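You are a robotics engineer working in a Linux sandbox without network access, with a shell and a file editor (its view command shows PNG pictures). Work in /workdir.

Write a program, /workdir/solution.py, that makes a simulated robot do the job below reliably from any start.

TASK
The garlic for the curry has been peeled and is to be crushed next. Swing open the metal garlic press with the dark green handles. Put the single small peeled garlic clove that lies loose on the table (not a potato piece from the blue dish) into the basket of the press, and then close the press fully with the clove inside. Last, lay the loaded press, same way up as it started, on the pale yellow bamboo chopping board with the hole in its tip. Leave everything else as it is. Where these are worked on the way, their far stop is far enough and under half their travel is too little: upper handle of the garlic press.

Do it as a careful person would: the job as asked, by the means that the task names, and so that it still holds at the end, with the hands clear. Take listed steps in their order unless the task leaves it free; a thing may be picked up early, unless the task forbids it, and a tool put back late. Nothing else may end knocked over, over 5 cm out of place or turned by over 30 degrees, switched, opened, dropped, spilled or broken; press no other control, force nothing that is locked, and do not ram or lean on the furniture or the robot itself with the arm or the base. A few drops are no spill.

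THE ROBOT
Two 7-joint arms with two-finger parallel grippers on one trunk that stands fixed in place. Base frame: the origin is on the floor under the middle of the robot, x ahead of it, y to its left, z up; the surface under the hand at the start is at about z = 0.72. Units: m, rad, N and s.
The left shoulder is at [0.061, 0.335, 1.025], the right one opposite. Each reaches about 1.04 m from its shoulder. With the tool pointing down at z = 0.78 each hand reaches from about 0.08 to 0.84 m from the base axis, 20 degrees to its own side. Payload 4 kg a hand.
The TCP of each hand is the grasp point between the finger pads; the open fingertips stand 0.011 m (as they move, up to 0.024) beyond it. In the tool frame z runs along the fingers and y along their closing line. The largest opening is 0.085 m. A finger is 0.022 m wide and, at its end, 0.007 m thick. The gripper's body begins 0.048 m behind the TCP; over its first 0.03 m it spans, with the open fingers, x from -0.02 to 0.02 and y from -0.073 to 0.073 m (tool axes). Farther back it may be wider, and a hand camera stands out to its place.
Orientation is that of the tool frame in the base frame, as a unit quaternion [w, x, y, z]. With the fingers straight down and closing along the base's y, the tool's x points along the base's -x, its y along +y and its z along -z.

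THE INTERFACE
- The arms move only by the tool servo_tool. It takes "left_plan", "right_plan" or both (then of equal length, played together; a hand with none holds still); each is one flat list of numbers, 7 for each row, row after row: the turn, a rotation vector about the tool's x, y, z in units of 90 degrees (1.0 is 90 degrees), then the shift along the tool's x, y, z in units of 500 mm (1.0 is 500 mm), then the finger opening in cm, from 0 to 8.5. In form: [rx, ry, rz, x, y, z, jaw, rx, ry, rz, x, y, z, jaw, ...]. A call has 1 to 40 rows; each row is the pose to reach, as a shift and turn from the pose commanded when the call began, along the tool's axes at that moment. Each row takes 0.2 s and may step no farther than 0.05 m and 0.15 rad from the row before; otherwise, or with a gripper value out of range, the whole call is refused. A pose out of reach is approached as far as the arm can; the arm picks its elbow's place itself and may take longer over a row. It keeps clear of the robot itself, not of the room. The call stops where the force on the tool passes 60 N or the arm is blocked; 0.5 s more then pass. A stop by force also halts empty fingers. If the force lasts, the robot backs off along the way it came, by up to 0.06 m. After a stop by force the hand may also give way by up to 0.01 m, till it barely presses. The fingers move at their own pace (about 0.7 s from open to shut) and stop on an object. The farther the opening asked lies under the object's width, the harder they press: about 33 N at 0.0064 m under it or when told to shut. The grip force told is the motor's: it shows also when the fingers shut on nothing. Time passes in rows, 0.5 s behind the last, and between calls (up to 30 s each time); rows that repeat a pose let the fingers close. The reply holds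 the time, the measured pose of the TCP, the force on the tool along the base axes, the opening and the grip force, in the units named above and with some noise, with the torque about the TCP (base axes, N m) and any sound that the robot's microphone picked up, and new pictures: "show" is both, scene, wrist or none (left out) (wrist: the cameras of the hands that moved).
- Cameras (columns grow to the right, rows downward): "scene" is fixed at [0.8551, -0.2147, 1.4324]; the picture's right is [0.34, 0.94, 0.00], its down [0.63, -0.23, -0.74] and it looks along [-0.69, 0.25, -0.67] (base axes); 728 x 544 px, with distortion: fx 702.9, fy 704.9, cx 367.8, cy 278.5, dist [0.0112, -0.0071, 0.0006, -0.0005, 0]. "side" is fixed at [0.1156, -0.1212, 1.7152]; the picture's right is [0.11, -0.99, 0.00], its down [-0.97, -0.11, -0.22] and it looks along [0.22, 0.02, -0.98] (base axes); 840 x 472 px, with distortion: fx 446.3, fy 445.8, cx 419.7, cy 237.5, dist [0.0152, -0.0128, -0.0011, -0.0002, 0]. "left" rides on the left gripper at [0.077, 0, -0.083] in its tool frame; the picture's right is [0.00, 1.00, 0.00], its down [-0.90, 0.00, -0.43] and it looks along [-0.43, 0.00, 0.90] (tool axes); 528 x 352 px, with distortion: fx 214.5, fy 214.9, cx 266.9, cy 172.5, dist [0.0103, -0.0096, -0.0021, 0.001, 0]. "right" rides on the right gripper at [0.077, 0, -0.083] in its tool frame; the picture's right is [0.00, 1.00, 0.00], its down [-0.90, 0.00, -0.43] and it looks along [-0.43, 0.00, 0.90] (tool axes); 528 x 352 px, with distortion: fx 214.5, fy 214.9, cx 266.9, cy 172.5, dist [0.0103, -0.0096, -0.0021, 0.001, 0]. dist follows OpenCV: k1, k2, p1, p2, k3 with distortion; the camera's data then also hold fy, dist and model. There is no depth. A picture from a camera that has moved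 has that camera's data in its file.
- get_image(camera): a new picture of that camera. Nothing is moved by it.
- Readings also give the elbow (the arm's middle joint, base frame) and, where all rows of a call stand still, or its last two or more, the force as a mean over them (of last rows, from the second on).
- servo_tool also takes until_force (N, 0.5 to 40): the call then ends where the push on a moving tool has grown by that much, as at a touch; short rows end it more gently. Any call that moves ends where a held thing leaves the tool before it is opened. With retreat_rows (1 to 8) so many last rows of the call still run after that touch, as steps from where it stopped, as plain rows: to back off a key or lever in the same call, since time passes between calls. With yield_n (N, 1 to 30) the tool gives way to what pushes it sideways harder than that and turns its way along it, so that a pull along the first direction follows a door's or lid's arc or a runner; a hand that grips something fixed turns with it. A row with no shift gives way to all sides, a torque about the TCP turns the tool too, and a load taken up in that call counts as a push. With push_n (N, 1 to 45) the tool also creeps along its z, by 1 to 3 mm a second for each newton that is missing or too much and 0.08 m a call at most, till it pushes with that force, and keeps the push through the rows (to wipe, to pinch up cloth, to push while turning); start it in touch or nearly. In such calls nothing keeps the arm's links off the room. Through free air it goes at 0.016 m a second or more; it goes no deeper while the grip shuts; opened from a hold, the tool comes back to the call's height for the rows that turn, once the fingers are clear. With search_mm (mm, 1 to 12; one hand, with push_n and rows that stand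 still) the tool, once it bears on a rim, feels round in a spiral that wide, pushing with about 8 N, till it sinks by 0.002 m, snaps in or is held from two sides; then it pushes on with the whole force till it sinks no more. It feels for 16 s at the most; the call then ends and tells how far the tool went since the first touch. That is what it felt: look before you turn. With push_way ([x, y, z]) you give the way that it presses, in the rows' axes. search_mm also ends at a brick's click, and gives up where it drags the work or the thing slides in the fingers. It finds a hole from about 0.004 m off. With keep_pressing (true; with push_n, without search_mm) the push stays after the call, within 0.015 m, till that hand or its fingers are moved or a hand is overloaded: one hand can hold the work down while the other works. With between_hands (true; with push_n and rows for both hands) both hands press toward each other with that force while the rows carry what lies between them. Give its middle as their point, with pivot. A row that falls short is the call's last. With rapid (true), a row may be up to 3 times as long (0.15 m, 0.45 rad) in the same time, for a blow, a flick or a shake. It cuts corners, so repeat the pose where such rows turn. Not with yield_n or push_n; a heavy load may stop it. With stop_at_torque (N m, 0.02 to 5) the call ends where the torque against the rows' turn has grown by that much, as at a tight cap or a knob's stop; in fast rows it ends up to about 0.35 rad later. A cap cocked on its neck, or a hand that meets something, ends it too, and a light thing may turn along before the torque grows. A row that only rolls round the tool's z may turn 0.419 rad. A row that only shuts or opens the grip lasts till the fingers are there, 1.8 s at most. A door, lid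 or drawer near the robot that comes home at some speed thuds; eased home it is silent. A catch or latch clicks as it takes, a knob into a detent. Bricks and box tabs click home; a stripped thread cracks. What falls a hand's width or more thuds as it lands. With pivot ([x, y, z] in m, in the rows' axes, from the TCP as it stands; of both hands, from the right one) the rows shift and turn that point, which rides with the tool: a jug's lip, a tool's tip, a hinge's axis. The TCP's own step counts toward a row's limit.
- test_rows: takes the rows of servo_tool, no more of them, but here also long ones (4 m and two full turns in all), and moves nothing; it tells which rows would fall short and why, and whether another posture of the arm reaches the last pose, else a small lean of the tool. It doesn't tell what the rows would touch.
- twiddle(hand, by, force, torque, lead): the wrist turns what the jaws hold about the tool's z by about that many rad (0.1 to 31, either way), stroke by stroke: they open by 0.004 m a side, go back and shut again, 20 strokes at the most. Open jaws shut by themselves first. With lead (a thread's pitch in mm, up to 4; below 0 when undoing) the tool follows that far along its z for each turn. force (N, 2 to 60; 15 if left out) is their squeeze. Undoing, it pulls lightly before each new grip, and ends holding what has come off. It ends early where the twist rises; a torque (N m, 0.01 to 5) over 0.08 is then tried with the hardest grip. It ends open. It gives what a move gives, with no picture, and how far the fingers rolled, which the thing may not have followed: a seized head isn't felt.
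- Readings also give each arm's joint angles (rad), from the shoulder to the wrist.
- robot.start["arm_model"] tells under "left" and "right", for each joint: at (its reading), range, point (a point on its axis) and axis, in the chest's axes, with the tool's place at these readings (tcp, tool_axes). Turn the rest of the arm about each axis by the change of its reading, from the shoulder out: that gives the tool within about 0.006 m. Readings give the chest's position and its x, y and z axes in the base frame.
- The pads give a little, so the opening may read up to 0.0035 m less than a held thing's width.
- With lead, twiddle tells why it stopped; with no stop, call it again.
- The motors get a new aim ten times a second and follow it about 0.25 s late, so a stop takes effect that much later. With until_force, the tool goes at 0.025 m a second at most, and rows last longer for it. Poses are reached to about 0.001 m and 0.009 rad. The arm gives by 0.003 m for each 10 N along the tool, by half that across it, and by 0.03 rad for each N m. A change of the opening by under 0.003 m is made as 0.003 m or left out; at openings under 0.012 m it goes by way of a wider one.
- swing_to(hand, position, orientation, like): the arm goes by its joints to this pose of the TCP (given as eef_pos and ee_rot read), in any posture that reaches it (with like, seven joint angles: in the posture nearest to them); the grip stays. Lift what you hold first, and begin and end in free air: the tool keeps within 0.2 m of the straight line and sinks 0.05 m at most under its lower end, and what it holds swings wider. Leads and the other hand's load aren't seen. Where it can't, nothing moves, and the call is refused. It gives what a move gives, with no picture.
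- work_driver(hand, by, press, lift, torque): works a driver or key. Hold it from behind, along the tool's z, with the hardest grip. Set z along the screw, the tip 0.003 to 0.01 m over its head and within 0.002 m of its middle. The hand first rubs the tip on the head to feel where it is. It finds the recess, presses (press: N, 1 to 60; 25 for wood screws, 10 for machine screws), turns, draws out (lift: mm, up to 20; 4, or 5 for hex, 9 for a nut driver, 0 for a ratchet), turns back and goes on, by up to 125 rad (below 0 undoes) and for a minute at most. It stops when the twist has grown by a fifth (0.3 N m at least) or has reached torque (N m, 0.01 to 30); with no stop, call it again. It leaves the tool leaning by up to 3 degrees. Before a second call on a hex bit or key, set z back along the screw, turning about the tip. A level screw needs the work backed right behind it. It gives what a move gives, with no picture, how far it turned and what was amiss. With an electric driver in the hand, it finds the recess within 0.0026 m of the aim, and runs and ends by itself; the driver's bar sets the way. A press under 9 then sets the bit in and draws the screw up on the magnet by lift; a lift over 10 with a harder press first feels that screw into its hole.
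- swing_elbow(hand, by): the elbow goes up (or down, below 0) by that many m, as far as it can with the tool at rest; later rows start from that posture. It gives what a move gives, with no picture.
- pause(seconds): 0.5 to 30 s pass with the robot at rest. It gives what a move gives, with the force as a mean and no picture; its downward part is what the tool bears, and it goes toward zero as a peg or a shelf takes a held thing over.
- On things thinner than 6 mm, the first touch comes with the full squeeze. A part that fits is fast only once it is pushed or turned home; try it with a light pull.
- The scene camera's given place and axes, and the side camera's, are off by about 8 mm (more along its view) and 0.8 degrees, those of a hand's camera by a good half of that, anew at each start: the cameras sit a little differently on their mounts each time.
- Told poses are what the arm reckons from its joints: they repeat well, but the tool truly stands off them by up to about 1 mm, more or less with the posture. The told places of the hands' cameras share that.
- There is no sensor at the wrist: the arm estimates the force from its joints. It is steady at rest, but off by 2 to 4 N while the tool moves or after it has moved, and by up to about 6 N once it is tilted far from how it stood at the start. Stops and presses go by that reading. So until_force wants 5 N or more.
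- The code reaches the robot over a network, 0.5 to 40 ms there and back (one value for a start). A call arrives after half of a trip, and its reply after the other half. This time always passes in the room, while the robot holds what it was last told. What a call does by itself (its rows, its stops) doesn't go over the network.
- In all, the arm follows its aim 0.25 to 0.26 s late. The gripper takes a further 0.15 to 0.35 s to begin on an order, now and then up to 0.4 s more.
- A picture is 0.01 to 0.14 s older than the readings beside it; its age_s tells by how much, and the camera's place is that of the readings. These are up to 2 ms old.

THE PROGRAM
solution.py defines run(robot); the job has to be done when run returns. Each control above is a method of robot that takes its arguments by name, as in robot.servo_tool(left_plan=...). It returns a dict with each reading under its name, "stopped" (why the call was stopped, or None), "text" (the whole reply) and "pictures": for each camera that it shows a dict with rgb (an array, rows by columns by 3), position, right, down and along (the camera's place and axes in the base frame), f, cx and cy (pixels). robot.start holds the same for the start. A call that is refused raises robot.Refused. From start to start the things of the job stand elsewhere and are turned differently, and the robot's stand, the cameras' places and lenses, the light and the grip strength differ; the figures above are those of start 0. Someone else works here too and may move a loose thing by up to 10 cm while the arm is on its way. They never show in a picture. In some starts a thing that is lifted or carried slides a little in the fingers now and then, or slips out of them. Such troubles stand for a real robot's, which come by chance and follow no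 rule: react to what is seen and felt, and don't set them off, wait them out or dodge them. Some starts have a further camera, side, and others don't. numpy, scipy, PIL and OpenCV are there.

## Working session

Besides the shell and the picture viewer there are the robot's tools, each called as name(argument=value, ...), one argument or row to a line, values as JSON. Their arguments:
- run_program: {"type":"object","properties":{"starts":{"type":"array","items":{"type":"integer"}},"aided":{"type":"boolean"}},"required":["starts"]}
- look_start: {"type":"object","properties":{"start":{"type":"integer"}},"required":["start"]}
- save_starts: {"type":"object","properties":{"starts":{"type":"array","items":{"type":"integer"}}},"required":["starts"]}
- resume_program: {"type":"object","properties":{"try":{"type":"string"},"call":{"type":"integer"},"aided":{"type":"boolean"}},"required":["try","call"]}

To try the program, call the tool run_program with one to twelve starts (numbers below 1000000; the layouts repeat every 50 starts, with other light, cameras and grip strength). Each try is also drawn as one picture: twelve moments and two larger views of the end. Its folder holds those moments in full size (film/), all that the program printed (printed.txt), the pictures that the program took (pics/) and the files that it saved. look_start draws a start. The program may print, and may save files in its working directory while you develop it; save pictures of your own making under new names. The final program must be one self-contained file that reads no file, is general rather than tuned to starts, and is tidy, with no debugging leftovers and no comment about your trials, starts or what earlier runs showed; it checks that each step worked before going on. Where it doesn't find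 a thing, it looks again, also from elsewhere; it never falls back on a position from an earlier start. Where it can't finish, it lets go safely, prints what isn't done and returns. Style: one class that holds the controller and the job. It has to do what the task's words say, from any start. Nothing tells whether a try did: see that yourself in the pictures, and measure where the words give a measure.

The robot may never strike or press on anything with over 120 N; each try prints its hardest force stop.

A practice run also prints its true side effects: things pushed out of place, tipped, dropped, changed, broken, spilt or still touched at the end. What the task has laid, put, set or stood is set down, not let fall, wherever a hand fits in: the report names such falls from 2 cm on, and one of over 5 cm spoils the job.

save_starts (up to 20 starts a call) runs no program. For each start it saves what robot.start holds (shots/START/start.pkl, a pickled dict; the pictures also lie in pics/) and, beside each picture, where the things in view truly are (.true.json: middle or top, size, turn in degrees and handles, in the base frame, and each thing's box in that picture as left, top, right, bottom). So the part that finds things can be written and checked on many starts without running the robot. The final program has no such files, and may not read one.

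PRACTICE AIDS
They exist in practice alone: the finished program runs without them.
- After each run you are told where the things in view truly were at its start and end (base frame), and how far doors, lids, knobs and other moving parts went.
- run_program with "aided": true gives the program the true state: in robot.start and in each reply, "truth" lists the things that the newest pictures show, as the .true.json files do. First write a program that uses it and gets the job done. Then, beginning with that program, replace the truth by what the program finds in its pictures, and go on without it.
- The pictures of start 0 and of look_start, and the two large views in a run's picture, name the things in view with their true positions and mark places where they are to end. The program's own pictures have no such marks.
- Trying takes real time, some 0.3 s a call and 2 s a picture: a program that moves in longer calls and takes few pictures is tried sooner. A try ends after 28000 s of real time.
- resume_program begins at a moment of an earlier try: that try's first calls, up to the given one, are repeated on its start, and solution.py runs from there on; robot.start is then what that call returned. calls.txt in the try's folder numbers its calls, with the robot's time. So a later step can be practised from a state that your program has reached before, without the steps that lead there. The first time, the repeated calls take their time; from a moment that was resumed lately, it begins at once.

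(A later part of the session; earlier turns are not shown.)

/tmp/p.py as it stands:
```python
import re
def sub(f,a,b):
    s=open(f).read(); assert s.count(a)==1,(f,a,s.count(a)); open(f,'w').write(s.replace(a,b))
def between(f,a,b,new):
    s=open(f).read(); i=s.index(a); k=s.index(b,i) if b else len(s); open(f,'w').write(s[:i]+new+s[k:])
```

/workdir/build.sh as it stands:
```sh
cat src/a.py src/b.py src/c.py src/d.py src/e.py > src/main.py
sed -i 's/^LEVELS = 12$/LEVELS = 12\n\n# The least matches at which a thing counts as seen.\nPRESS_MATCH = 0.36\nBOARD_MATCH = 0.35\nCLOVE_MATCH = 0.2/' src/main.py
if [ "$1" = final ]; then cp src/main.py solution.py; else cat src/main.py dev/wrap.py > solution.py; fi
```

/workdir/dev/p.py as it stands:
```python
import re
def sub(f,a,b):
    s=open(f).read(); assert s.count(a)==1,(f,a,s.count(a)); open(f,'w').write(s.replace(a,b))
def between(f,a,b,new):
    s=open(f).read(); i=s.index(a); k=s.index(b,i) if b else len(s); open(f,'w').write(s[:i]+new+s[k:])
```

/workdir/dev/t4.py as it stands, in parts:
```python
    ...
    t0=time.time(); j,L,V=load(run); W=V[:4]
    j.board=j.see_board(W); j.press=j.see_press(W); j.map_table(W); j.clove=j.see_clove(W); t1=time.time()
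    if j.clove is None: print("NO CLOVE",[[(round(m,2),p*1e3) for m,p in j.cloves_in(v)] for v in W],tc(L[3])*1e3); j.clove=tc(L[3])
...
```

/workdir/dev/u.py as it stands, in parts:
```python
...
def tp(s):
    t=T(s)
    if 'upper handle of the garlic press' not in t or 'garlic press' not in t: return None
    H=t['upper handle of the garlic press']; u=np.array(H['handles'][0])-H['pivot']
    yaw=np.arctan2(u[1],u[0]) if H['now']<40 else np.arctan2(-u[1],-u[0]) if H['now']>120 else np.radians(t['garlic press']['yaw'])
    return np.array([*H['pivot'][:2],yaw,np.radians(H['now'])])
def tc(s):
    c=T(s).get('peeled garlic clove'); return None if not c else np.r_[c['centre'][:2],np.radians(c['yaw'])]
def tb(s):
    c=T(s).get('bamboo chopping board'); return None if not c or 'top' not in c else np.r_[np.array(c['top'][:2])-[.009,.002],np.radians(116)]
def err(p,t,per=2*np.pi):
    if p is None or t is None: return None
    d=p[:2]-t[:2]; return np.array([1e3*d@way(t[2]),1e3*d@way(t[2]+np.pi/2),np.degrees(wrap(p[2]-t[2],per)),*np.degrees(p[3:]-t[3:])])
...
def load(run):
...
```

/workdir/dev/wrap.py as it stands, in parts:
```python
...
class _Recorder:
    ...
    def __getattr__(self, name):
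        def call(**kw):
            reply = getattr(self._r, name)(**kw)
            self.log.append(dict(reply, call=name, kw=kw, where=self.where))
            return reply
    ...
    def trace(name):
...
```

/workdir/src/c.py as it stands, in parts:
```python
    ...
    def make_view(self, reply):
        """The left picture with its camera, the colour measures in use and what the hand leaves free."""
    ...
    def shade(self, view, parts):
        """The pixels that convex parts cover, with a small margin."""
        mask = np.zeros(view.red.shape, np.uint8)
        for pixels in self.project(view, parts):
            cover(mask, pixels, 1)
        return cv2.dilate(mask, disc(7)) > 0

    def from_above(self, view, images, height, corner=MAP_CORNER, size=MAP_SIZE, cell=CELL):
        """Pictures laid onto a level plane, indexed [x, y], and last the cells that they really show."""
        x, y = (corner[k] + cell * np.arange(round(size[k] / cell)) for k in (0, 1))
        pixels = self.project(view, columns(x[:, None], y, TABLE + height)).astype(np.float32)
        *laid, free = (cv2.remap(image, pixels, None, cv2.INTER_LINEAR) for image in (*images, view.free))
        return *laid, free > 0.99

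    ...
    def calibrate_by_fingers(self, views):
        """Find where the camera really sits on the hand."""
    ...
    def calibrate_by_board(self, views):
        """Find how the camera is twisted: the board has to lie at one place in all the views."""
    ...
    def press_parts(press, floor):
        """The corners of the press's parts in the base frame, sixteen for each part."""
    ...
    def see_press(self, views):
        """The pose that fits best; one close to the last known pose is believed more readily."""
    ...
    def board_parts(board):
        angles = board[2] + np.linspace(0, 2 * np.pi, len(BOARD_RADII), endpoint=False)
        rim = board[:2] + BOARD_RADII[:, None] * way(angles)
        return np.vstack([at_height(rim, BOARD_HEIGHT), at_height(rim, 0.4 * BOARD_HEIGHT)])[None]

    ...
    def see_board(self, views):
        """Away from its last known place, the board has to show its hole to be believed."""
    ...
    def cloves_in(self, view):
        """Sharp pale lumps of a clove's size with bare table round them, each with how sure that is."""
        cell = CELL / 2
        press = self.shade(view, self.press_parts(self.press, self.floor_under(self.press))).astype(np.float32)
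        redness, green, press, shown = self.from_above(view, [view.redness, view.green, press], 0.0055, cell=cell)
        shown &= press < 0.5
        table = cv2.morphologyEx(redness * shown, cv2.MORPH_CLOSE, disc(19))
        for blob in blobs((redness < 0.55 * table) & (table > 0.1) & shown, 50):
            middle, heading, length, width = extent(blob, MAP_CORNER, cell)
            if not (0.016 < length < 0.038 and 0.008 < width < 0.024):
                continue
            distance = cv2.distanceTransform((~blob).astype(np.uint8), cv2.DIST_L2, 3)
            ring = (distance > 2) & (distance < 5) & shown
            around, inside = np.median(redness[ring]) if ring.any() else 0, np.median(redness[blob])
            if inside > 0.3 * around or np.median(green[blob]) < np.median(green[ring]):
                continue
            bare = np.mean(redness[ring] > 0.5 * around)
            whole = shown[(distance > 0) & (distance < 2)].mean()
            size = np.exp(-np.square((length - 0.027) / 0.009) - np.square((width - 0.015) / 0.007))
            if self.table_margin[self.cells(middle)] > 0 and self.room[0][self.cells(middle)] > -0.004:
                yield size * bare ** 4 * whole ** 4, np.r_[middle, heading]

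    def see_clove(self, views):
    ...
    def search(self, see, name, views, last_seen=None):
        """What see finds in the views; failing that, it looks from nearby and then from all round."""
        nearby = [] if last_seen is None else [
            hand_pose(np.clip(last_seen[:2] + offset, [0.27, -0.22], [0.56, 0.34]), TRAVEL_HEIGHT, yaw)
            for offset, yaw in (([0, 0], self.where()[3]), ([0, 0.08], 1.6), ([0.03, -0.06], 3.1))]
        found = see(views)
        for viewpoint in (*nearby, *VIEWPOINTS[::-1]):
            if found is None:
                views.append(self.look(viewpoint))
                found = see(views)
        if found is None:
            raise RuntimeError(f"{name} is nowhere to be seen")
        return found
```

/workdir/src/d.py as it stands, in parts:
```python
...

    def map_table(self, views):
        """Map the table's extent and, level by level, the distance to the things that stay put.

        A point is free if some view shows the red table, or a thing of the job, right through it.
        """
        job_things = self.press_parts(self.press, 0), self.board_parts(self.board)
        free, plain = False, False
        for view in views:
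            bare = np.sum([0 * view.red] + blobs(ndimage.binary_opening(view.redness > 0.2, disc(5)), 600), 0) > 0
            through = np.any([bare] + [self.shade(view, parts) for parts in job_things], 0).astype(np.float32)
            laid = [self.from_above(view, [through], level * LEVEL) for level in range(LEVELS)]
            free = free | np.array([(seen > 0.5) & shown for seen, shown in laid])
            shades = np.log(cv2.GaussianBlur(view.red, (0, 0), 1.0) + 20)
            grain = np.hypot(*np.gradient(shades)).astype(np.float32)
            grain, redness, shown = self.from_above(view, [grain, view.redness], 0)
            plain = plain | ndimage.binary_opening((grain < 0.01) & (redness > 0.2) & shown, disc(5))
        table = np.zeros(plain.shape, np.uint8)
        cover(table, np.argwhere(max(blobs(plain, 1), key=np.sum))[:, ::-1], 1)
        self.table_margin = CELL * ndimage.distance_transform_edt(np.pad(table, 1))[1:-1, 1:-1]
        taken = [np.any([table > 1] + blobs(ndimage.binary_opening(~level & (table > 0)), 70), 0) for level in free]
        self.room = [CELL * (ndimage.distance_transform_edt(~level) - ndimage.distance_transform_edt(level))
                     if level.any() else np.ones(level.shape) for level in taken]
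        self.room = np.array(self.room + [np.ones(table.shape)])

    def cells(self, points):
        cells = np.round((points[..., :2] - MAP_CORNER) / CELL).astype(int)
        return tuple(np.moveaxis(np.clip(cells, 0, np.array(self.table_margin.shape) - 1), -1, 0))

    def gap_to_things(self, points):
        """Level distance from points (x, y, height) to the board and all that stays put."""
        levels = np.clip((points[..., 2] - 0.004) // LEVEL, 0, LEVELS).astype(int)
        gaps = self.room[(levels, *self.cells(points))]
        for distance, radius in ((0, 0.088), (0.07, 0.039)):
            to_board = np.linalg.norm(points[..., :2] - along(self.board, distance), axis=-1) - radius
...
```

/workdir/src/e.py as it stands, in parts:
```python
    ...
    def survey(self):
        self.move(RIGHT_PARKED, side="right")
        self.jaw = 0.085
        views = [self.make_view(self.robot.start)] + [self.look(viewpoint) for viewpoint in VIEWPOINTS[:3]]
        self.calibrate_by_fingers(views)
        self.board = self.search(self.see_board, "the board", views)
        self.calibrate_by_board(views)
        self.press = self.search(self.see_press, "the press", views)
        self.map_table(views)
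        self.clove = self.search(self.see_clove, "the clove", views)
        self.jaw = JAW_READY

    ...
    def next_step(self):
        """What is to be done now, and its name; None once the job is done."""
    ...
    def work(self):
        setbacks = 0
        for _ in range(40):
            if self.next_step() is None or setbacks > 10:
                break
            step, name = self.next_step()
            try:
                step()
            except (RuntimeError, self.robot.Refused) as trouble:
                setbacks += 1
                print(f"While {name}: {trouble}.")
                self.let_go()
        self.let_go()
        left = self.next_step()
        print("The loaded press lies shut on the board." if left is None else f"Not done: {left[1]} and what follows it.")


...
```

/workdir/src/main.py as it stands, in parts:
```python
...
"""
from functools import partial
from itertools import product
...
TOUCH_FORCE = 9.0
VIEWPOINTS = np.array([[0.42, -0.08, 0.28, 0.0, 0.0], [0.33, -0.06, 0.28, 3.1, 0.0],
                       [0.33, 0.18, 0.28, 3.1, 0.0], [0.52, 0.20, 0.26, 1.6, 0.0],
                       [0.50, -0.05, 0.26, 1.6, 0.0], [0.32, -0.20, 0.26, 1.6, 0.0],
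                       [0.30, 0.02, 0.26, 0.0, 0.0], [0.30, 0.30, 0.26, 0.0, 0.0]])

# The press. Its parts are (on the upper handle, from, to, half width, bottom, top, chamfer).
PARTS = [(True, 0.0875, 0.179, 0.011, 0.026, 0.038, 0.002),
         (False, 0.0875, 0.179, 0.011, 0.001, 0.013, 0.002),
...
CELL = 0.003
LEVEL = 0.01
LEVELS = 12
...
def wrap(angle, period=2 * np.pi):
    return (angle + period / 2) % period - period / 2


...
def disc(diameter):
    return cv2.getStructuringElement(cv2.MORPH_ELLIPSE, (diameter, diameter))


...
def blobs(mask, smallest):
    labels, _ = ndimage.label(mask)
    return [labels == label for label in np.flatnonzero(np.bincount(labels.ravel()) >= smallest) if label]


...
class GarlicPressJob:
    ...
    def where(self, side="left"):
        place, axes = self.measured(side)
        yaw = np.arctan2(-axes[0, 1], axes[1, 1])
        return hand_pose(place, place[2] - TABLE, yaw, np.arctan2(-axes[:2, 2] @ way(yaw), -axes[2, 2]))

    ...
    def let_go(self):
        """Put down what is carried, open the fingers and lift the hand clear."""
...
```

View /tmp/m.png

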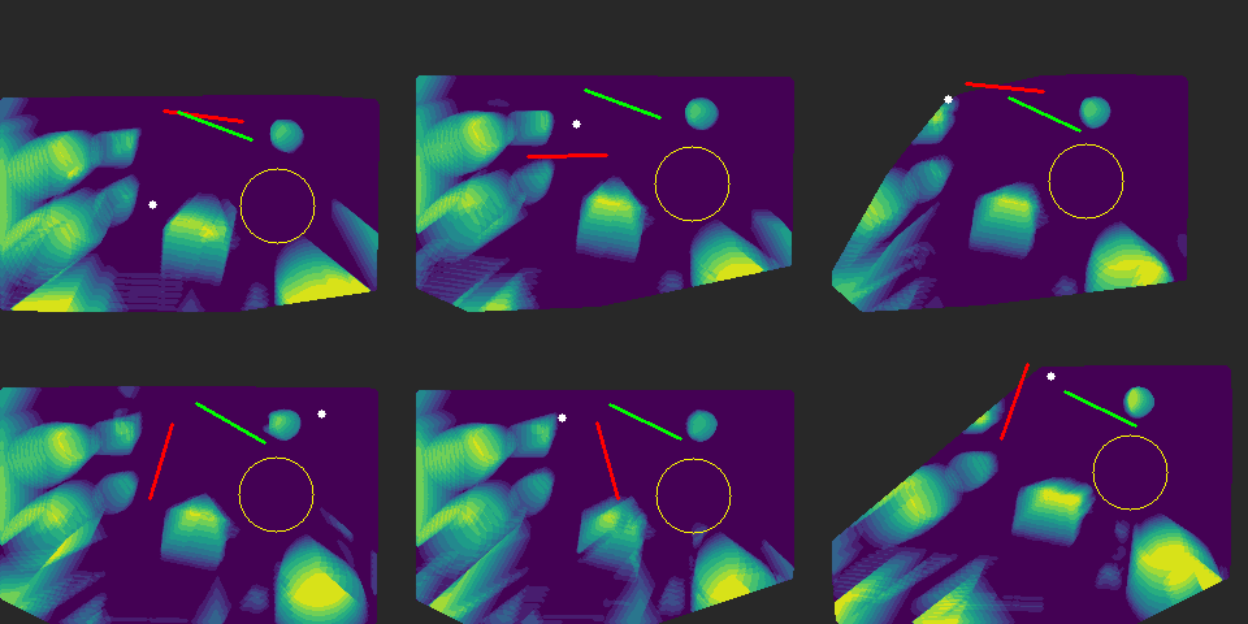

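```bash
cd /workdir; cat > /tmp/a.py <<'E'
exec(open('dev/u.py').read())
ims=[]
for run in sorted(glob.glob('runs/020*')):
    j,L,V=load(run); W=V[:4]; acc=0; meds=[]
    for view in W:
        shades = np.log(cv2.GaussianBlur(view.red, (0, 0), 1.5) + 20)
        grain = np.hypot(*np.gradient(shades)).astype(np.float32)
        grain, redness, shown = j.from_above(view, [grain, view.redness], 0)
        red=(redness>.2)&shown; m=np.median(grain[red]); meds.append(m)
        acc=acc+ndimage.binary_opening((grain < max(2.5*m,.006)) & red, disc(5))*1
    print(run,np.array(meds)*1e3)
    ims.append(cv2.applyColorMap((acc*60).astype(np.uint8),cv2.COLORMAP_VIRIDIS))
cv2.imwrite('/tmp/m.png',cv2.resize(np.vstack([np.hstack(ims[:3]),np.hstack(ims[3:])]),None,fx=1.2,fy=1.2))
E
python3 /tmp/a.py
```

```text
runs/020_start11 [4.6 3.3 7.2 6.1]
runs/020_start15 [6.9 4.8 7.9 6. ]
runs/020_start2 [5.2 3.9 6.8 5.9]
runs/020_start23 [4.5 3.7 5.4 4.1]
runs/020_start36 [2.4 2.3 8.  5.6]
runs/020_start8 [2.8 2.9 3.6 3.5]
```

View /tmp/m.png

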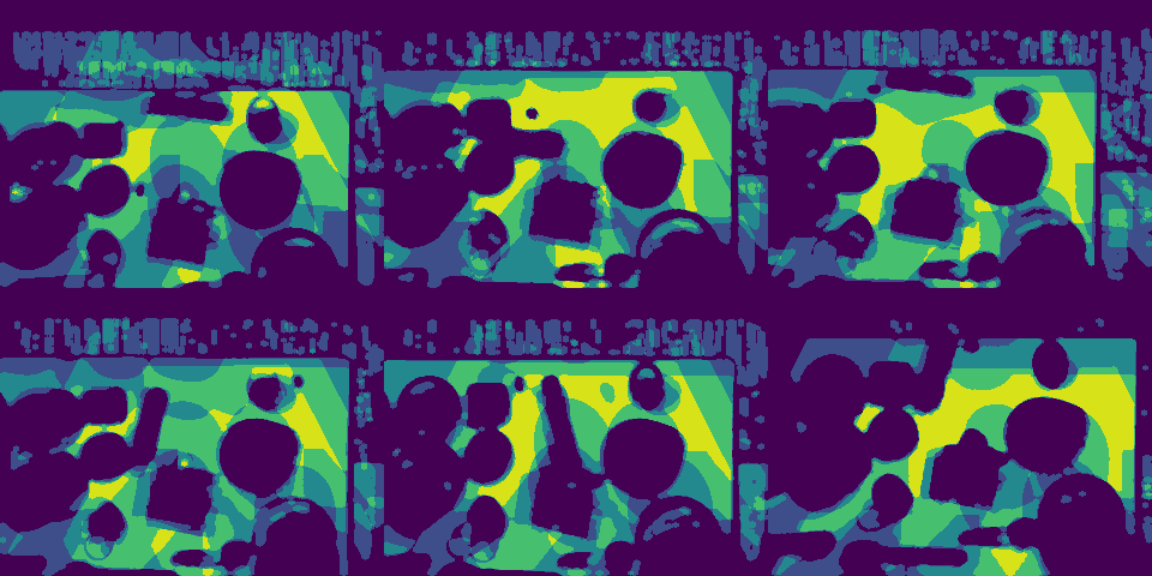

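```bash
cd /workdir; cat > /tmp/a.py <<'E'
exec(open('dev/p.py').read())
d='src/d.py'
between(d,'    def map_table','    def cells','''    def map_table(self, views):
        """Map how far each place is from the edge of the table, which is plain red and not striped."""
        plain = 0
        for view in views:
            shades = np.log(cv2.GaussianBlur(view.red, (0, 0), 1.5) + 20)
            grain, redness, shown = self.from_above(view, [np.hypot(*np.gradient(shades)), view.redness], 0)
            red = (redness > 0.2) & shown
            plain += ndimage.binary_opening(red & (grain < max(2.2 * np.median(grain[red]), 0.006)), disc(5))
        table = np.zeros(plain.shape, bool)
        table[ndimage.find_objects(1 * max(blobs(plain > 1, 1), key=np.sum))[0]] = True
        self.table_margin = CELL * ndimage.distance_transform_edt(np.pad(table, 1))[1:-1, 1:-1]

    def map_room(self, views):
        """Map, level by level, the distance to the things that stay put.

        A point is free if some view shows the red table, the press or the board right through it.
        """
        job_things = self.press_parts(self.press, 0), self.board_parts(self.board)
        free = np.array([self.table_margin == 0] * LEVELS)
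        for view in views:
            patches = blobs(ndimage.binary_opening(view.redness > 0.2, disc(5)), 600)
            through = np.any(patches + [self.shade(view, parts) for parts in job_things], 0).astype(np.float32)
            for level in range(LEVELS):
                seen, shown = self.from_above(view, [through], level * LEVEL)
                free[level] |= (seen > 0.5) & shown
        self.room = np.ones((LEVELS + 1, *self.table_margin.shape))
        for level in range(LEVELS):
            things = blobs(ndimage.binary_opening(~free[level]), 70)
            if things:
                taken = np.any(things, 0)
                self.room[level] = CELL * (ndimage.distance_transform_edt(~taken) - ndimage.distance_transform_edt(taken))

''')
sub('src/e.py','        self.map_table(views)\n','        self.map_table(views)\n        self.map_room(views)\n')
E
python3 /tmp/a.py; bash build.sh; sed -i 's/j.map_table(W);/j.map_table(W); j.map_room(W);/' dev/t4.py; python3 dev/t4.py | grep -v '^    '
```

```text
runs/020_start11 [ 0.8  2.6 -0.3  0. ] [-3.1  0.7  1.4] (array([420., 130., 250.,   0.]), array([0.5])) 1.6 0.2
runs/020_start15 [-0.5 -2.5  0.6  0. ] [-2.  -0.2  2.8] (array([370., 110., 250.,   0.]), array([0.5])) 1.7 0.2
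runs/020_start2 [-0.7 -4.   0.4  0. ] [-2.9  3.7  5.9] (array([400., 110., 240.,   0.]), array([4.4])) 1.7 0.2
runs/020_start23 [-5.1  2.9 -1.5  0. ] [-3.8 -0.2  0.5] (array([390., 160., 245.,   0.]), array([0.8])) 1.7 0.2
runs/020_start36 [-0.1 -1.2  0.8  0. ] [-0.8 -0.8  2.9] (array([390., 160., 245.,   0.]), array([0.8])) 1.6 0.2
runs/020_start8 [ 2.   4.1 -0.6  0. ] [-0.9 -2.8 11.6] (array([370., 290., 255.,   0.]), array([13.1])) 1.5 0.2
```

run_program(
  starts=[0,2],
  aided=true,
)

```text
start 0: the program ran to its end; ended at 5 s after 3 calls; force stops 0; side effects: none; picture: runs/021_start0/film.png
truly, at the start (base frame, m): upper handle of the garlic press middle [0.349, -0.057, 0.752], turned to -0.0 degrees (shut 0.0, open 125.0); peeled garlic clove middle [0.233, -0.169, 0.725], turned -69.0 degrees; basket of the garlic press top [0.414, -0.077, 0.726], turned 163.0 degrees; garlic press middle [0.359, -0.06, 0.738], turned 163.0 degrees; bamboo chopping board top [0.478, 0.189, 0.73], turned 90.0 degrees; rice cooker COOK key middle [0.584, -0.489, 0.86], slid to -0.0 (shut 0.0, open 0.002); rice cooker lid middle [0.425, -0.56, 0.901], turned to -0.0 degrees (shut 0.0, open 92.0); rice cooker OFF key middle [0.584, -0.514, 0.86], slid to -0.0 (shut 0.0, open 0.002); onion skin middle [0.53, 0.013, 0.751], turned 86.0 degrees; piece of carrot middle [0.399, -0.304, 0.737], turned -25.0 degrees; piece of carrot middle [0.403, -0.341, 0.738], turned 112.0 degrees; carrot peeling middle [0.54, 0.052, 0.746], turned 94.0 degrees; piece of potato middle [0.533, -0.295, 0.735], turned -87.0 degrees; carrot peeling middle [0.547, 0.061, 0.743], turned 91.0 degrees; blue dish middle [0.545, -0.325, 0.743], turned 90.0 degrees; piece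 of potato middle [0.516, -0.337, 0.734], turned -41.0 degrees
truly, at the end (base frame, m): upper handle of the garlic press middle [0.349, -0.057, 0.752], turned to -0.0 degrees (shut 0.0, open 125.0); peeled garlic clove middle [0.233, -0.169, 0.725], turned -69.0 degrees; basket of the garlic press top [0.414, -0.077, 0.726], turned 163.0 degrees; garlic press middle [0.359, -0.06, 0.738], turned 163.0 degrees; bamboo chopping board top [0.478, 0.189, 0.73], turned 90.0 degrees; rice cooker lid middle [0.425, -0.56, 0.901], turned to -0.0 degrees (shut 0.0, open 92.0); onion skin middle [0.53, 0.013, 0.751], turned 86.0 degrees; block of curry roux middle [0.362, -0.171, 0.733], turned 90.0 degrees; small black dish middle [0.47, -0.185, 0.73], turned 90.0 degrees; block of curry roux middle [0.329, -0.171, 0.733], turned 90.0 degrees; onion end middle [0.529, -0.04, 0.726], turned 110.0 degrees; block of curry roux middle [0.362, -0.209, 0.733], turned 90.0 degrees; roux tray middle [0.345, -0.19, 0.73], turned 90.0 degrees; outer onion layer middle [0.577, 0.043, 0.751], turned 90.0 degrees; onion skin middle [0.546, 0.032, 0.744], turned 90.0 degrees; block of curry roux middle [0.329, -0.209, 0.733], turned 90.0 degrees
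truly, parts that move: upper handle of the garlic press turns from 0 (shut) to 125 (open) degrees: -0 at the start, -0 to -0 on the way, -0 at the end; rice cooker COOK key slides from 0 (shut) to 2 (open) mm: -0 at the start, -0 to -0 on the way, -0 at the end; rice cooker lid turns from 0 (shut) to 92 (open) degrees: -0 at the start, -0 to -0 on the way, -0 at the end; rice cooker OFF key slides from 0 (shut) to 2 (open) mm: -0 at the start, -0 to -0 on the way, -0 at the end
Traceback (most recent call last):
  File "solution.py", line 1001, in run
    job.work()
    ~~~~~~~~^^
  File "solution.py", line 955, in work
    step()
    ~~~~^^
  File "solution.py", line 993, in g
    r = f(*a, **k)
  File "solution.py", line 803, in survey
    views = [self.make_view(self.robot.start)] + [self.look(viewpoint) for viewpoint in VIEWPOINTS[:3]]
                                                  ~~~~~~~~~^^^^^^^^^^^
  File "solution.py", line 254, in look
    return self.make_view(self.robot.get_image(camera="left"))
           ~~~~~~~~~~~~~~^^^^^^^^^^^^^^^^^^^^^^^^^^^^^^^^^^^^^
  File "solution.py", line 265, in make_view
    picture=picture, tool=tool, tcp=np.array(reply["left_eef_pos"]),
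                                             ~~~~~^^^^^^^^^^^^^^^^
KeyError: 'left_eef_pos'

calls 4 t 5.2 cpu 0

start 2: the program ran to its end; ended at 7 s after 3 calls; force stops 0; side effects: none; picture: runs/021_start2/film.png
truly, at the start (base frame, m): upper handle of the garlic press middle [0.304, -0.06, 0.752], turned to -0.0 degrees (shut 0.0, open 125.0); peeled garlic clove middle [0.327, -0.182, 0.725], turned 66.0 degrees; basket of the garlic press top [0.312, 0.008, 0.726], turned -96.0 degrees; garlic press middle [0.306, -0.05, 0.738], turned -96.0 degrees; bamboo chopping board top [0.528, 0.139, 0.73], turned 90.0 degrees; small black dish middle [0.52, -0.235, 0.73], turned 90.0 degrees; block of curry roux middle [0.412, -0.221, 0.733], turned 90.0 degrees; block of curry roux middle [0.412, -0.259, 0.733], turned 90.0 degrees; block of curry roux middle [0.379, -0.221, 0.733], turned 90.0 degrees; roux tray middle [0.395, -0.24, 0.73], turned 90.0 degrees; block of curry roux middle [0.379, -0.259, 0.733], turned 90.0 degrees; piece of carrot middle [0.449, -0.354, 0.737], turned -25.0 degrees; dial middle [0.69, -0.235, 0.768], turned to 0.0 degrees (shut 0.0, open 355.0); piece of carrot middle [0.413, -0.345, 0.738], turned 109.0 degrees; bamboo chopping board middle [0.519, 0.149, 0.725], turned 116.0 degrees; piece of potato middle [0.583, -0.345, 0.735], turned -87.0 degrees
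truly, at the end (base frame, m): upper handle of the garlic press middle [0.304, -0.06, 0.752], turned to -0.0 degrees (shut 0.0, open 125.0); peeled garlic clove middle [0.327, -0.182, 0.725], turned 66.0 degrees; basket of the garlic press top [0.312, 0.008, 0.726], turned -96.0 degrees; garlic press middle [0.306, -0.05, 0.738], turned -96.0 degrees; bamboo chopping board top [0.528, 0.139, 0.73], turned 90.0 degrees; rice cooker lid middle [0.475, -0.61, 0.901], turned to -0.0 degrees (shut 0.0, open 92.0); onion skin middle [0.58, -0.037, 0.751], turned 86.0 degrees; block of curry roux middle [0.412, -0.221, 0.733], turned 90.0 degrees; block of curry roux middle [0.379, -0.221, 0.733], turned 90.0 degrees; roux tray middle [0.395, -0.24, 0.73], turned 90.0 degrees; onion end middle [0.579, -0.09, 0.726], turned 110.0 degrees; carrot peeling middle [0.59, 0.002, 0.746], turned 94.0 degrees; onion skin middle [0.596, -0.018, 0.744], turned 90.0 degrees; block of curry roux middle [0.412, -0.259, 0.733], turned 90.0 degrees; block of curry roux middle [0.379, -0.259, 0.733], turned 90.0 degrees; outer onion layer middle [0.627, -0.007, 0.751], turned 90.0 degrees
truly, parts that move: upper handle of the garlic press turns from 0 (shut) to 125 (open) degrees: -0 at the start, -0 to -0 on the way, -0 at the end; dial turns from 0 (shut) to 355 (open) degrees: 0 at the start, 0 to 0 on the way, 0 at the end; rice cooker lid turns from 0 (shut) to 92 (open) degrees: -0 at the start, -0 to -0 on the way, -0 at the end; rice cooker COOK key slides from 0 (shut) to 2 (open) mm: -0 at the start, -0 to -0 on the way, -0 at the end; rice cooker OFF key slides from 0 (shut) to 2 (open) mm: -0 at the start, -0 to -0 on the way, -0 at the end
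Traceback (most recent call last):
  File "solution.py", line 1001, in run
    job.work()
    ~~~~~~~~^^
  File "solution.py", line 955, in work
    step()
    ~~~~^^
  File "solution.py", line 993, in g
    r = f(*a, **k)
  File "solution.py", line 803, in survey
    views = [self.make_view(self.robot.start)] + [self.look(viewpoint) for viewpoint in VIEWPOINTS[:3]]
                                                  ~~~~~~~~~^^^^^^^^^^^
  File "solution.py", line 254, in look
    return self.make_view(self.robot.get_image(camera="left"))
           ~~~~~~~~~~~~~~^^^^^^^^^^^^^^^^^^^^^^^^^^^^^^^^^^^^^
  File "solution.py", line 265, in make_view
    picture=picture, tool=tool, tcp=np.array(reply["left_eef_pos"]),
                                             ~~~~~^^^^^^^^^^^^^^^^
KeyError: 'left_eef_pos'

calls 4 t 6.5 cpu 0
```

```bash
cd /workdir; cat > /tmp/a.py <<'E'
exec(open('dev/p.py').read())
sub('src/c.py','self.make_view(self.robot.get_image(camera="left"))','self.make_view({**self.reply, **self.robot.get_image(camera="left")})')
sub('dev/wrap.py','self.log.append(dict(reply, call=name, kw=kw, where=self.where))','self.log.append({**{k: v for k, v in self.log[-1].items() if k.startswith("left_")}, **reply, "call": name, "kw": kw, "where": self.where})')
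E
python3 /tmp/a.py; bash build.sh; python3 - <<'E'
import pickle
L=pickle.load(open('/workdir/runs/021_start0/log.pkl','rb'))['log']; print(L[-1].keys(), L[-1]['text'][:200], L[-1]['pictures']['left']['position'],L[-2]['left_eef_pos'])
E
```

```text
dict_keys(['stopped', 'text', 'taken', 'truth', 'pictures', 'call', 'kw', 'where']) taken [ 0.342  -0.0806  1.0822] [0.4201, -0.0797, 0.9996]
```

run_program(
  starts=[0],
  aided=true,
)

```text
start 0: the program ran to its end; ended at 556 s after 265 calls; force stops 0; side effects: none; picture: runs/022_start0/film.png
truly, at the start (base frame, m): upper handle of the garlic press middle [0.349, -0.057, 0.752], turned to -0.0 degrees (shut 0.0, open 125.0); peeled garlic clove middle [0.233, -0.169, 0.725], turned -69.0 degrees; basket of the garlic press top [0.414, -0.077, 0.726], turned 163.0 degrees; garlic press middle [0.359, -0.06, 0.738], turned 163.0 degrees; bamboo chopping board top [0.478, 0.189, 0.73], turned 90.0 degrees; rice cooker COOK key middle [0.584, -0.489, 0.86], slid to -0.0 (shut 0.0, open 0.002); rice cooker lid middle [0.425, -0.56, 0.901], turned to -0.0 degrees (shut 0.0, open 92.0); rice cooker OFF key middle [0.584, -0.514, 0.86], slid to -0.0 (shut 0.0, open 0.002); onion skin middle [0.53, 0.013, 0.751], turned 86.0 degrees; piece of carrot middle [0.399, -0.304, 0.737], turned -25.0 degrees; piece of carrot middle [0.403, -0.341, 0.738], turned 112.0 degrees; carrot peeling middle [0.54, 0.052, 0.746], turned 94.0 degrees; piece of potato middle [0.533, -0.295, 0.735], turned -87.0 degrees; carrot peeling middle [0.547, 0.061, 0.743], turned 91.0 degrees; blue dish middle [0.545, -0.325, 0.743], turned 90.0 degrees; piece of potato middle [0.516, -0.337, 0.734], turned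 -41.0 degrees
truly, at the end (base frame, m): upper handle of the garlic press middle [0.349, -0.057, 0.752], turned to -0.0 degrees (shut 0.0, open 125.0); peeled garlic clove middle [0.233, -0.169, 0.725], turned -69.0 degrees; basket of the garlic press top [0.414, -0.077, 0.726], turned 163.0 degrees; garlic press middle [0.359, -0.06, 0.738], turned 163.0 degrees; bamboo chopping board top [0.478, 0.189, 0.73], turned 90.0 degrees; rice cooker lid middle [0.425, -0.56, 0.901], turned to -0.0 degrees (shut 0.0, open 92.0); onion skin middle [0.53, 0.013, 0.751], turned 86.0 degrees; block of curry roux middle [0.362, -0.171, 0.733], turned 90.0 degrees; small black dish middle [0.47, -0.185, 0.73], turned 90.0 degrees; block of curry roux middle [0.329, -0.171, 0.733], turned 90.0 degrees; onion end middle [0.529, -0.04, 0.726], turned 110.0 degrees; block of curry roux middle [0.362, -0.209, 0.733], turned 90.0 degrees; roux tray middle [0.345, -0.19, 0.73], turned 90.0 degrees; outer onion layer middle [0.577, 0.043, 0.751], turned 90.0 degrees; onion skin middle [0.546, 0.032, 0.744], turned 90.0 degrees; block of curry roux middle [0.329, -0.209, 0.733], turned 90.0 degrees
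truly, parts that move: upper handle of the garlic press turns from 0 (shut) to 125 (open) degrees: -0 at the start, -0 to -0 on the way, -0 at the end; rice cooker COOK key slides from 0 (shut) to 2 (open) mm: -0 at the start, -0 to -0 on the way, -0 at the end; rice cooker lid turns from 0 (shut) to 92 (open) degrees: -0 at the start, -0 to -0 on the way, -0 at the end; rice cooker OFF key slides from 0 (shut) to 2 (open) mm: -0 at the start, -0 to -0 on the way, -0 at the end; rice cooker WARM key slides from 0 (shut) to 2 (open) mm: -0 at the start, -0 to -0 on the way, -0 at the end; rice cooker MENU key slides from 0 (shut) to 2 (open) mm: -0 at the start, -0 to -0 on the way, -0 at the end; dial turns from 0 (shut) to 355 (open) degrees: 0 at the start, 0 to 0 on the way, 0 at the end
While finding the press, the clove and the board: the clove is nowhere to be seen.
While finding the press, the clove and the board: the clove is nowhere to be seen.
While finding the press, the clove and the board: the clove is nowhere to be seen.
While finding the press, the clove and the board: the clove is nowhere to be seen.
While finding the press, the clove and the board: the clove is nowhere to be seen.
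While finding the press, the clove and the board: the clove is nowhere to be seen.
While finding the press, the clove and the board: the clove is nowhere to be seen.
While finding the press, the clove and the board: the clove is nowhere to be seen.
While finding the press, the clove and the board: the clove is nowhere to be seen.
While finding the press, the clove and the board: the clove is nowhere to be seen.
While finding the press, the clove and the board: the clove is nowhere to be seen.
Not done: finding the press, the clove and the board and what follows it.
calls 266 t 555.9 cpu 64
```

```bash
cd /workdir; cat > /tmp/a.py <<'E'
exec(open('dev/u.py').read())
j,L,V=load('runs/022_start0'); j.mount=np.zeros(6); W=V[:4]; j.calibrate_by_fingers(W); print(j.mount*1e3)
j.board=j.see_board(W); j.calibrate_by_board(W); print(j.mount*1e3); j.press=j.see_press(W); j.map_table(W); j.map_room(W)
print(err(j.press,tp(L[0])),err(j.board,tb(L[0])))
c=tc(L[0]); print(j.table_margin[j.cells(c)],j.room[0][j.cells(c)])
h=(j.room<0).sum(0); im=cv2.applyColorMap((h*20).astype(np.uint8),cv2.COLORMAP_VIRIDIS); im[j.table_margin==0]=40
ims=[v.picture['rgb'][...,::-1] for v in W[1:]]+[cv2.resize(im,(528,352))]
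cv2.imwrite('/tmp/m.png',np.vstack([np.hstack(ims[:2]),np.hstack(ims[2:])]))
j.table_margin[:]=1; j.room[:]=1
for v in V[:12]: print([(round(m,2),err(p,c,np.pi)) for m,p in j.cloves_in(v)])
E
python3 /tmp/a.py
```

```text
[ 5.3 -1.8 -6.2 -0.   2.2  5.6]
[ 4.1 -2.2 -6.1 -5.3 13.3 11.3]
[-1.3 -3.8  1.1  0. ] [-0.8 -2.6 -0.2]
0.009000000000000001 -0.009000000000000001
[]
[(np.float64(0.15), array([200.8,  57.7, -12.7])), (np.float64(0.13), array([228.1,  73.4,   2. ])), (np.float64(0.06), array([ 29.5, 358.7,  49.6])), (np.float64(0.39), array([-141. ,  431. ,  -52.8]))]
[(np.float64(0.77), array([-173.8,   53.8,  -55.6])), (np.float64(0.8), array([-2.4,  0.7, -2.3])), (np.float64(0.11), array([211.1,  47.8, -44.8]))]
[(np.float64(0.23), array([-300. ,   73. ,   -0.2])), (np.float64(0.2), array([-320.1,  109. ,  -45.3])), (np.float64(0.67), array([-4.8,  0.8, -7.5]))]
[(np.float64(0.14), array([-304.4,   57.5,   64.5])), (np.float64(0.13), array([-383.8,   84.5,   -0.4])), (np.float64(0.11), array([ 48.9, 219.4,  39.9]))]
[(np.float64(0.06), array([-131.2,  -11.3,   58.8])), (np.float64(0.43), array([-3. , -0.8,  2.8]))]
[(np.float64(0.19), array([-0.6, -0.1, 13.7])), (np.float64(0.06), array([219.6,  73.7,  71.3])), (np.float64(0.07), array([208.8,  99.3,  -8.5]))]
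[(np.float64(0.25), array([-1.4,  1.4, 10.6])), (np.float64(0.09), array([-24.3, 333.7,  75.2])), (np.float64(0.07), array([ 24.6, 357.3,  62.5])), (np.float64(0.08), array([-91.5, 451.6,  54.3]))]
[]
[(np.float64(0.2), array([-318. ,  107.8,  -46.2])), (np.float64(0.67), array([-4.5,  1. , -1.7]))]
[(np.float64(0.69), array([-174.7,   53.3,  -51. ])), (np.float64(0.77), array([-2.6,  0.3, -1.2])), (np.float64(0.13), array([211.2,  47.9, -45.5]))]
[(np.float64(0.14), array([200.8,  57.2, -10.3])), (np.float64(0.13), array([228.8,  72.8,   1.3])), (np.float64(0.06), array([ 28. , 356.6,  59.6])), (np.float64(0.37), array([-140.5,  431.3,  -53.6]))]
```

View /tmp/m.png

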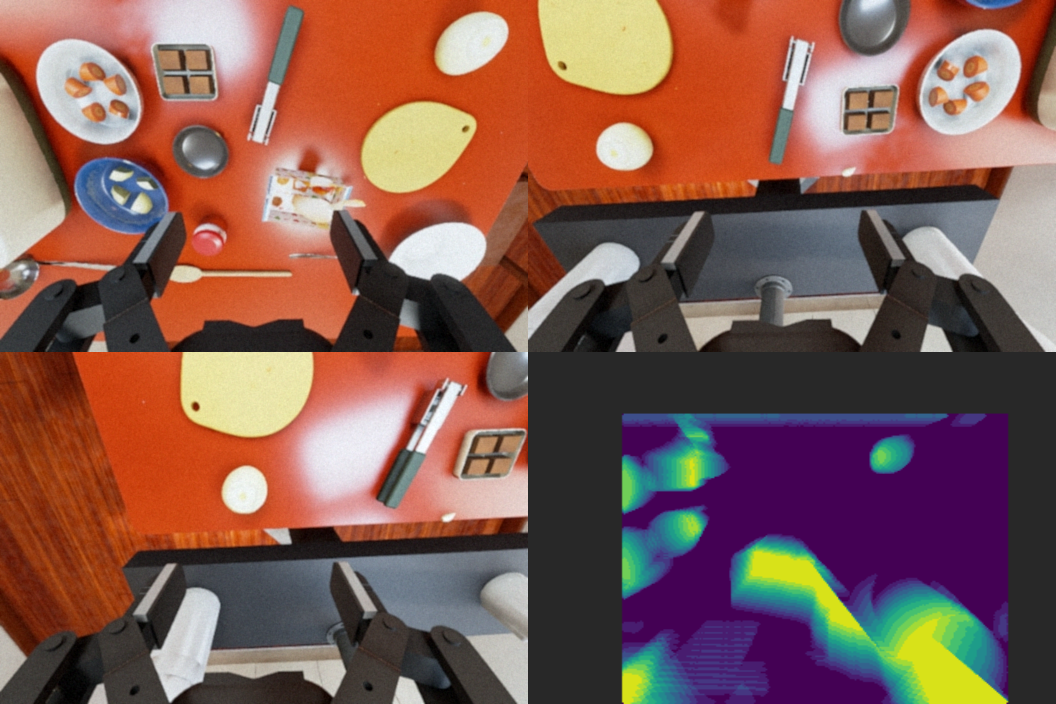

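```bash
cd /workdir; cat > /tmp/a.py <<'E'
exec(open('dev/p.py').read())
between('src/a.py','VIEWPOINTS =','\n# The press.','''SURVEY = np.array([[0.33, 0.16, 0.28, 0.0, 0.0], [0.33, -0.09, 0.28, 0.0, 0.0],
                   [0.47, -0.07, 0.28, 3.1, 0.0], [0.47, 0.19, 0.28, 3.1, 0.0]])
SEARCH = np.array([[0.36, 0.26, 0.26, 1.6, 0.0], [0.52, 0.22, 0.26, 1.6, 0.0], [0.50, -0.02, 0.26, 1.6, 0.0],
                   [0.33, -0.18, 0.26, 1.6, 0.0], [0.30, 0.04, 0.22, 0.3, 0.0], [0.46, -0.12, 0.26, 0.0, 0.0],
                   [0.38, 0.02, 0.26, 3.9, 0.0]])
''')
c='src/c.py'
sub(c,'*VIEWPOINTS[::-1]','*SEARCH')
sub(c,'''            if self.table_margin[self.cells(middle)] > 0 and self.room[0][self.cells(middle)] > -0.004:
                yield size * bare ** 4 * whole ** 4, np.r_[middle, heading]
''','''            loose = self.table_margin[self.cells(middle)] > 0 and self.room[0][self.cells(middle)] > -0.01
            yield size * bare ** 4 * whole ** 4 * (1 if loose else 0.3), np.r_[middle, heading]
''')
sub(c,'(([0, 0], self.where()[3]), ([0, 0.08], 1.6), ([0.03, -0.06], 3.1))','(([0, 0], self.where()[3]), ([0, 0.06], 1.2), ([0.04, -0.04], 2.8))')
e='src/e.py'
sub(e,'VIEWPOINTS[:3]','SURVEY')
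between(e,'        setbacks = 0','        self.let_go()\n        left','''        setbacks = Counter()
        for _ in range(40):
            if self.next_step() is None or max(setbacks.values(), default=0) > 3:
                break
            step, name = self.next_step()
            try:
                step()
            except (RuntimeError, self.robot.Refused) as trouble:
                setbacks[str(trouble)] += 1
                print(f"While {name}: {trouble}.")
                self.let_go()
''')
sub('src/a.py','from functools','from collections import Counter\nfrom functools')
E
python3 /tmp/a.py; bash build.sh; cat > dev/rep.py <<'E'
# rep.py run : trace with errors against the truth
exec(open('dev/u.py').read())
import re
run=sys.argv[1]; D=pickle.load(open(run+'/log.pkl','rb')); L=D['log']; print('mount',D['mount']*1e3)
for line in open(run+'/trace.txt'):
    w=line.split(); n=int(w[0]); s=L[n]
    m=re.match(r'\d+ \S+ +(\w+) -> (\[.*?\]|\S+) w (\S+) F (\[.*?\]) hand (\[.*?\]) ?(.*)',line)
    if not m: print(line.strip()); continue
    name,val,wd,F,hand,stop=m.groups(); v=np.array(json.loads(val)) if val[0]=='[' else None
    k=n
    while k>0 and not L[k].get('truth'): k-=1
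    s=L[k]
    if name=='see_press': print(' ',n,name,None if v is None else (v*[1e3,1e3,57.3,57.3]).round(),err(v,tp(s)))
    elif name=='see_clove': print(' ',n,name,None if v is None else (v*[1e3,1e3,57.3]).round(),err(v,tc(s),np.pi))
    elif name=='see_board': print(' ',n,name,None if v is None else (v*[1e3,1e3,57.3]).round(),err(v,tb(s)))
    elif name=='work_place': print(' ',n,name,None if v is None else (v*[1e3,1e3,57.3,57.3]).round())
    else: print(' ',n,name,val,'w',wd,'F',F,'h',(np.array(json.loads(hand))*[1e3,1e3,1e3,57.3,57.3]).round(),stop[:50])
E
```

```text
(no output)
```

run_program(
  starts=[0],
  aided=true,
)

```text
start 0: the program ran to its end; ended at 140 s after 73 calls; force stops 0; side effects: none; picture: runs/023_start0/film.png
truly, at the start (base frame, m): upper handle of the garlic press middle [0.349, -0.057, 0.752], turned to -0.0 degrees (shut 0.0, open 125.0); peeled garlic clove middle [0.233, -0.169, 0.725], turned -69.0 degrees; basket of the garlic press top [0.414, -0.077, 0.726], turned 163.0 degrees; garlic press middle [0.359, -0.06, 0.738], turned 163.0 degrees; bamboo chopping board top [0.478, 0.189, 0.73], turned 90.0 degrees; rice cooker COOK key middle [0.584, -0.489, 0.86], slid to -0.0 (shut 0.0, open 0.002); rice cooker lid middle [0.425, -0.56, 0.901], turned to -0.0 degrees (shut 0.0, open 92.0); rice cooker OFF key middle [0.584, -0.514, 0.86], slid to -0.0 (shut 0.0, open 0.002); onion skin middle [0.53, 0.013, 0.751], turned 86.0 degrees; piece of carrot middle [0.399, -0.304, 0.737], turned -25.0 degrees; piece of carrot middle [0.403, -0.341, 0.738], turned 112.0 degrees; carrot peeling middle [0.54, 0.052, 0.746], turned 94.0 degrees; piece of potato middle [0.533, -0.295, 0.735], turned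 -87.0 degrees; carrot peeling middle [0.547, 0.061, 0.743], turned 91.0 degrees; blue dish middle [0.545, -0.325, 0.743], turned 90.0 degrees; piece of potato middle [0.516, -0.337, 0.734], turned -41.0 degrees
truly, at the end (base frame, m): upper handle of the garlic press middle [0.476, 0.186, 0.763], turned to -0.0 degrees (shut 0.0, open 125.0); peeled garlic clove middle [0.233, -0.169, 0.725], turned -69.0 degrees; basket of the garlic press top [0.445, 0.247, 0.737], turned -64.0 degrees; garlic press middle [0.471, 0.195, 0.749], turned -64.0 degrees; bamboo chopping board top [0.478, 0.189, 0.73], turned 90.0 degrees; bamboo chopping board middle [0.468, 0.199, 0.725], turned 116.0 degrees; rice cooker lid middle [0.425, -0.56, 0.901], turned to -0.0 degrees (shut 0.0, open 92.0); carrot peeling middle [0.547, 0.061, 0.743], turned 91.0 degrees; carrot peeling middle [0.54, 0.052, 0.746], turned 94.0 degrees; onion skin middle [0.546, 0.032, 0.744], turned 90.0 degrees; onion skin middle [0.53, 0.013, 0.751], turned 86.0 degrees; peeled onion middle [0.303, 0.21, 0.749], turned 136.0 degrees; outer onion layer middle [0.577, 0.043, 0.751], turned 90.0 degrees; onion skin middle [0.595, 0.046, 0.737], turned 90.0 degrees; folded paper box middle [0.564, 0.0, 0.74], turned 79.0 degrees; onion end middle [0.529, -0.04, 0.726], turned 110.0 degrees
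truly, parts that move: upper handle of the garlic press turns from 0 (shut) to 125 (open) degrees: -0 at the start, -0 to 125 on the way, -0 at the end; rice cooker COOK key slides from 0 (shut) to 2 (open) mm: -0 at the start, -0 to -0 on the way, -0 at the end; rice cooker lid turns from 0 (shut) to 92 (open) degrees: -0 at the start, -0 to -0 on the way, -0 at the end; rice cooker OFF key slides from 0 (shut) to 2 (open) mm: -0 at the start, -0 to -0 on the way, -0 at the end; rice cooker WARM key slides from 0 (shut) to 2 (open) mm: -0 at the start, -0 to -0 on the way, -0 at the end; rice cooker MENU key slides from 0 (shut) to 2 (open) mm: -0 at the start, -0 to -0 on the way, -0 at the end
The loaded press lies shut on the board.
calls 74 t 140.2 cpu 7
```

```bash
cd /workdir; python3 dev/rep.py runs/023_start0 | head -120
```

```text
mount [ 3.9 -2.5 -6.  -7.3 14.   9.6]
0 0.0 == survey
  9 see_board [475. 193. 117.] [ 3.  -8.2  1.1]
  9 see_press [442. -84. 163.   0.] [-0.4 -1.2  0.1  0. ]
  9 see_clove [ 233. -166.  114.] [-3.2  1.2  2.9]
9 16.6 == open_press
  11 work_place [370. 250. 255.   0.]
  13 see_press [443. -83. 164.   0.] [-1.6 -3.   1.1  0. ]
  15 see_press [441. -82. 164.   0.] [ 1.3 -2.9  1.2  0. ]
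  18 grasp None w 0.0232 F [-2.1, -0.6, 1.1] h [342. -54.  28. 164.   0.] 
  19 carry None w 0.0227 F [-1.9, 0.6, 0.3] h [343. 151.  49. 255.   0.] 
  21 set_down None w 0.034 F [0.1, 2.3, -0.9] h [343. 151.  49. 255.   0.] 
  24 see_press [367. 254. 256.   0.] [-2.8 -3.8  1.3  0. ]
24 40.8 == open_press
  25 work_place None
  27 see_press [370. 253. 255.   0.] [-2.9 -1.3  0.3  0. ]
  30 grasp None w 0.0227 F [0.5, -0.2, 2.1] h [331. 107.  43. 255.  50.] 
  31 swing_handle False w 0.0227 F [-1.3, 0.1, -2.8] h [392. 343. 151. 256. -73.] 
  35 see_press [366. 252. 257.   0.] [   4.7   -3.     1.2 -125. ]
  37 see_press [369. 256. 256. 125.] [ 0.7 -1.3  0.5  0. ]
  39 see_press [369. 258. 256. 125.] [-1.6 -1.2  0.4  0. ]
  39 basket_is_filled True w 0.0345 F [1.2, -0.2, -0.2] h [352. 188. 130.  76.   1.] 
39 70.4 == close_press
  40 work_place None
  43 see_press None None
  45 see_press [369. 255. 256. 125.] [ 1.1 -1.1  0.1  0. ]
  48 grasp None w 0.0227 F [0.0, 1.3, 0.2] h [392. 350. 148. 256. -75.] 
  49 swing_handle False w 0.0227 F [-3.2, 2.0, -1.0] h [343. 150. 136. 256.  10.] 
  50 swing_handle False w 0.0227 F [-0.9, 1.5, 0.3] h [332. 112.  64. 255.  42.] 
  54 see_press [369. 258. 256.   3.] [-2.7 -2.   0.3  3.5]
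54 106.9 == lay_on_board
  56 see_board [472. 188. 116.] [-0.9 -3.2 -0.2]
  58 see_press [368. 257. 256.   3.] [-1.2 -2.5  0.5  3.5]
  60 see_press [369. 256. 255.   0.] [-0.6 -1.1 -0.1  0. ]
  63 grasp None w 0.0227 F [0.3, 1.0, -1.8] h [343. 157.  28.  75.  -0.] 
  64 carry None w 0.0227 F [-0.2, -0.7, -2.3] h [476. 181.  92. 116.   0.] 
  65 see_board [473. 187. 118.] [-1.5 -3.5  2.2]
  67 set_down None w 0.0345 F [-0.7, -0.4, 1.6] h [476. 180.  40. 116.   0.] 
  70 see_press [433. 273. 296.   4.] [-0.9 -0.3 -0.4  4.3]
  70 see_board [473. 188. 117.] [-1.3 -3.8  0.9]
70 136.3 == let_go
```

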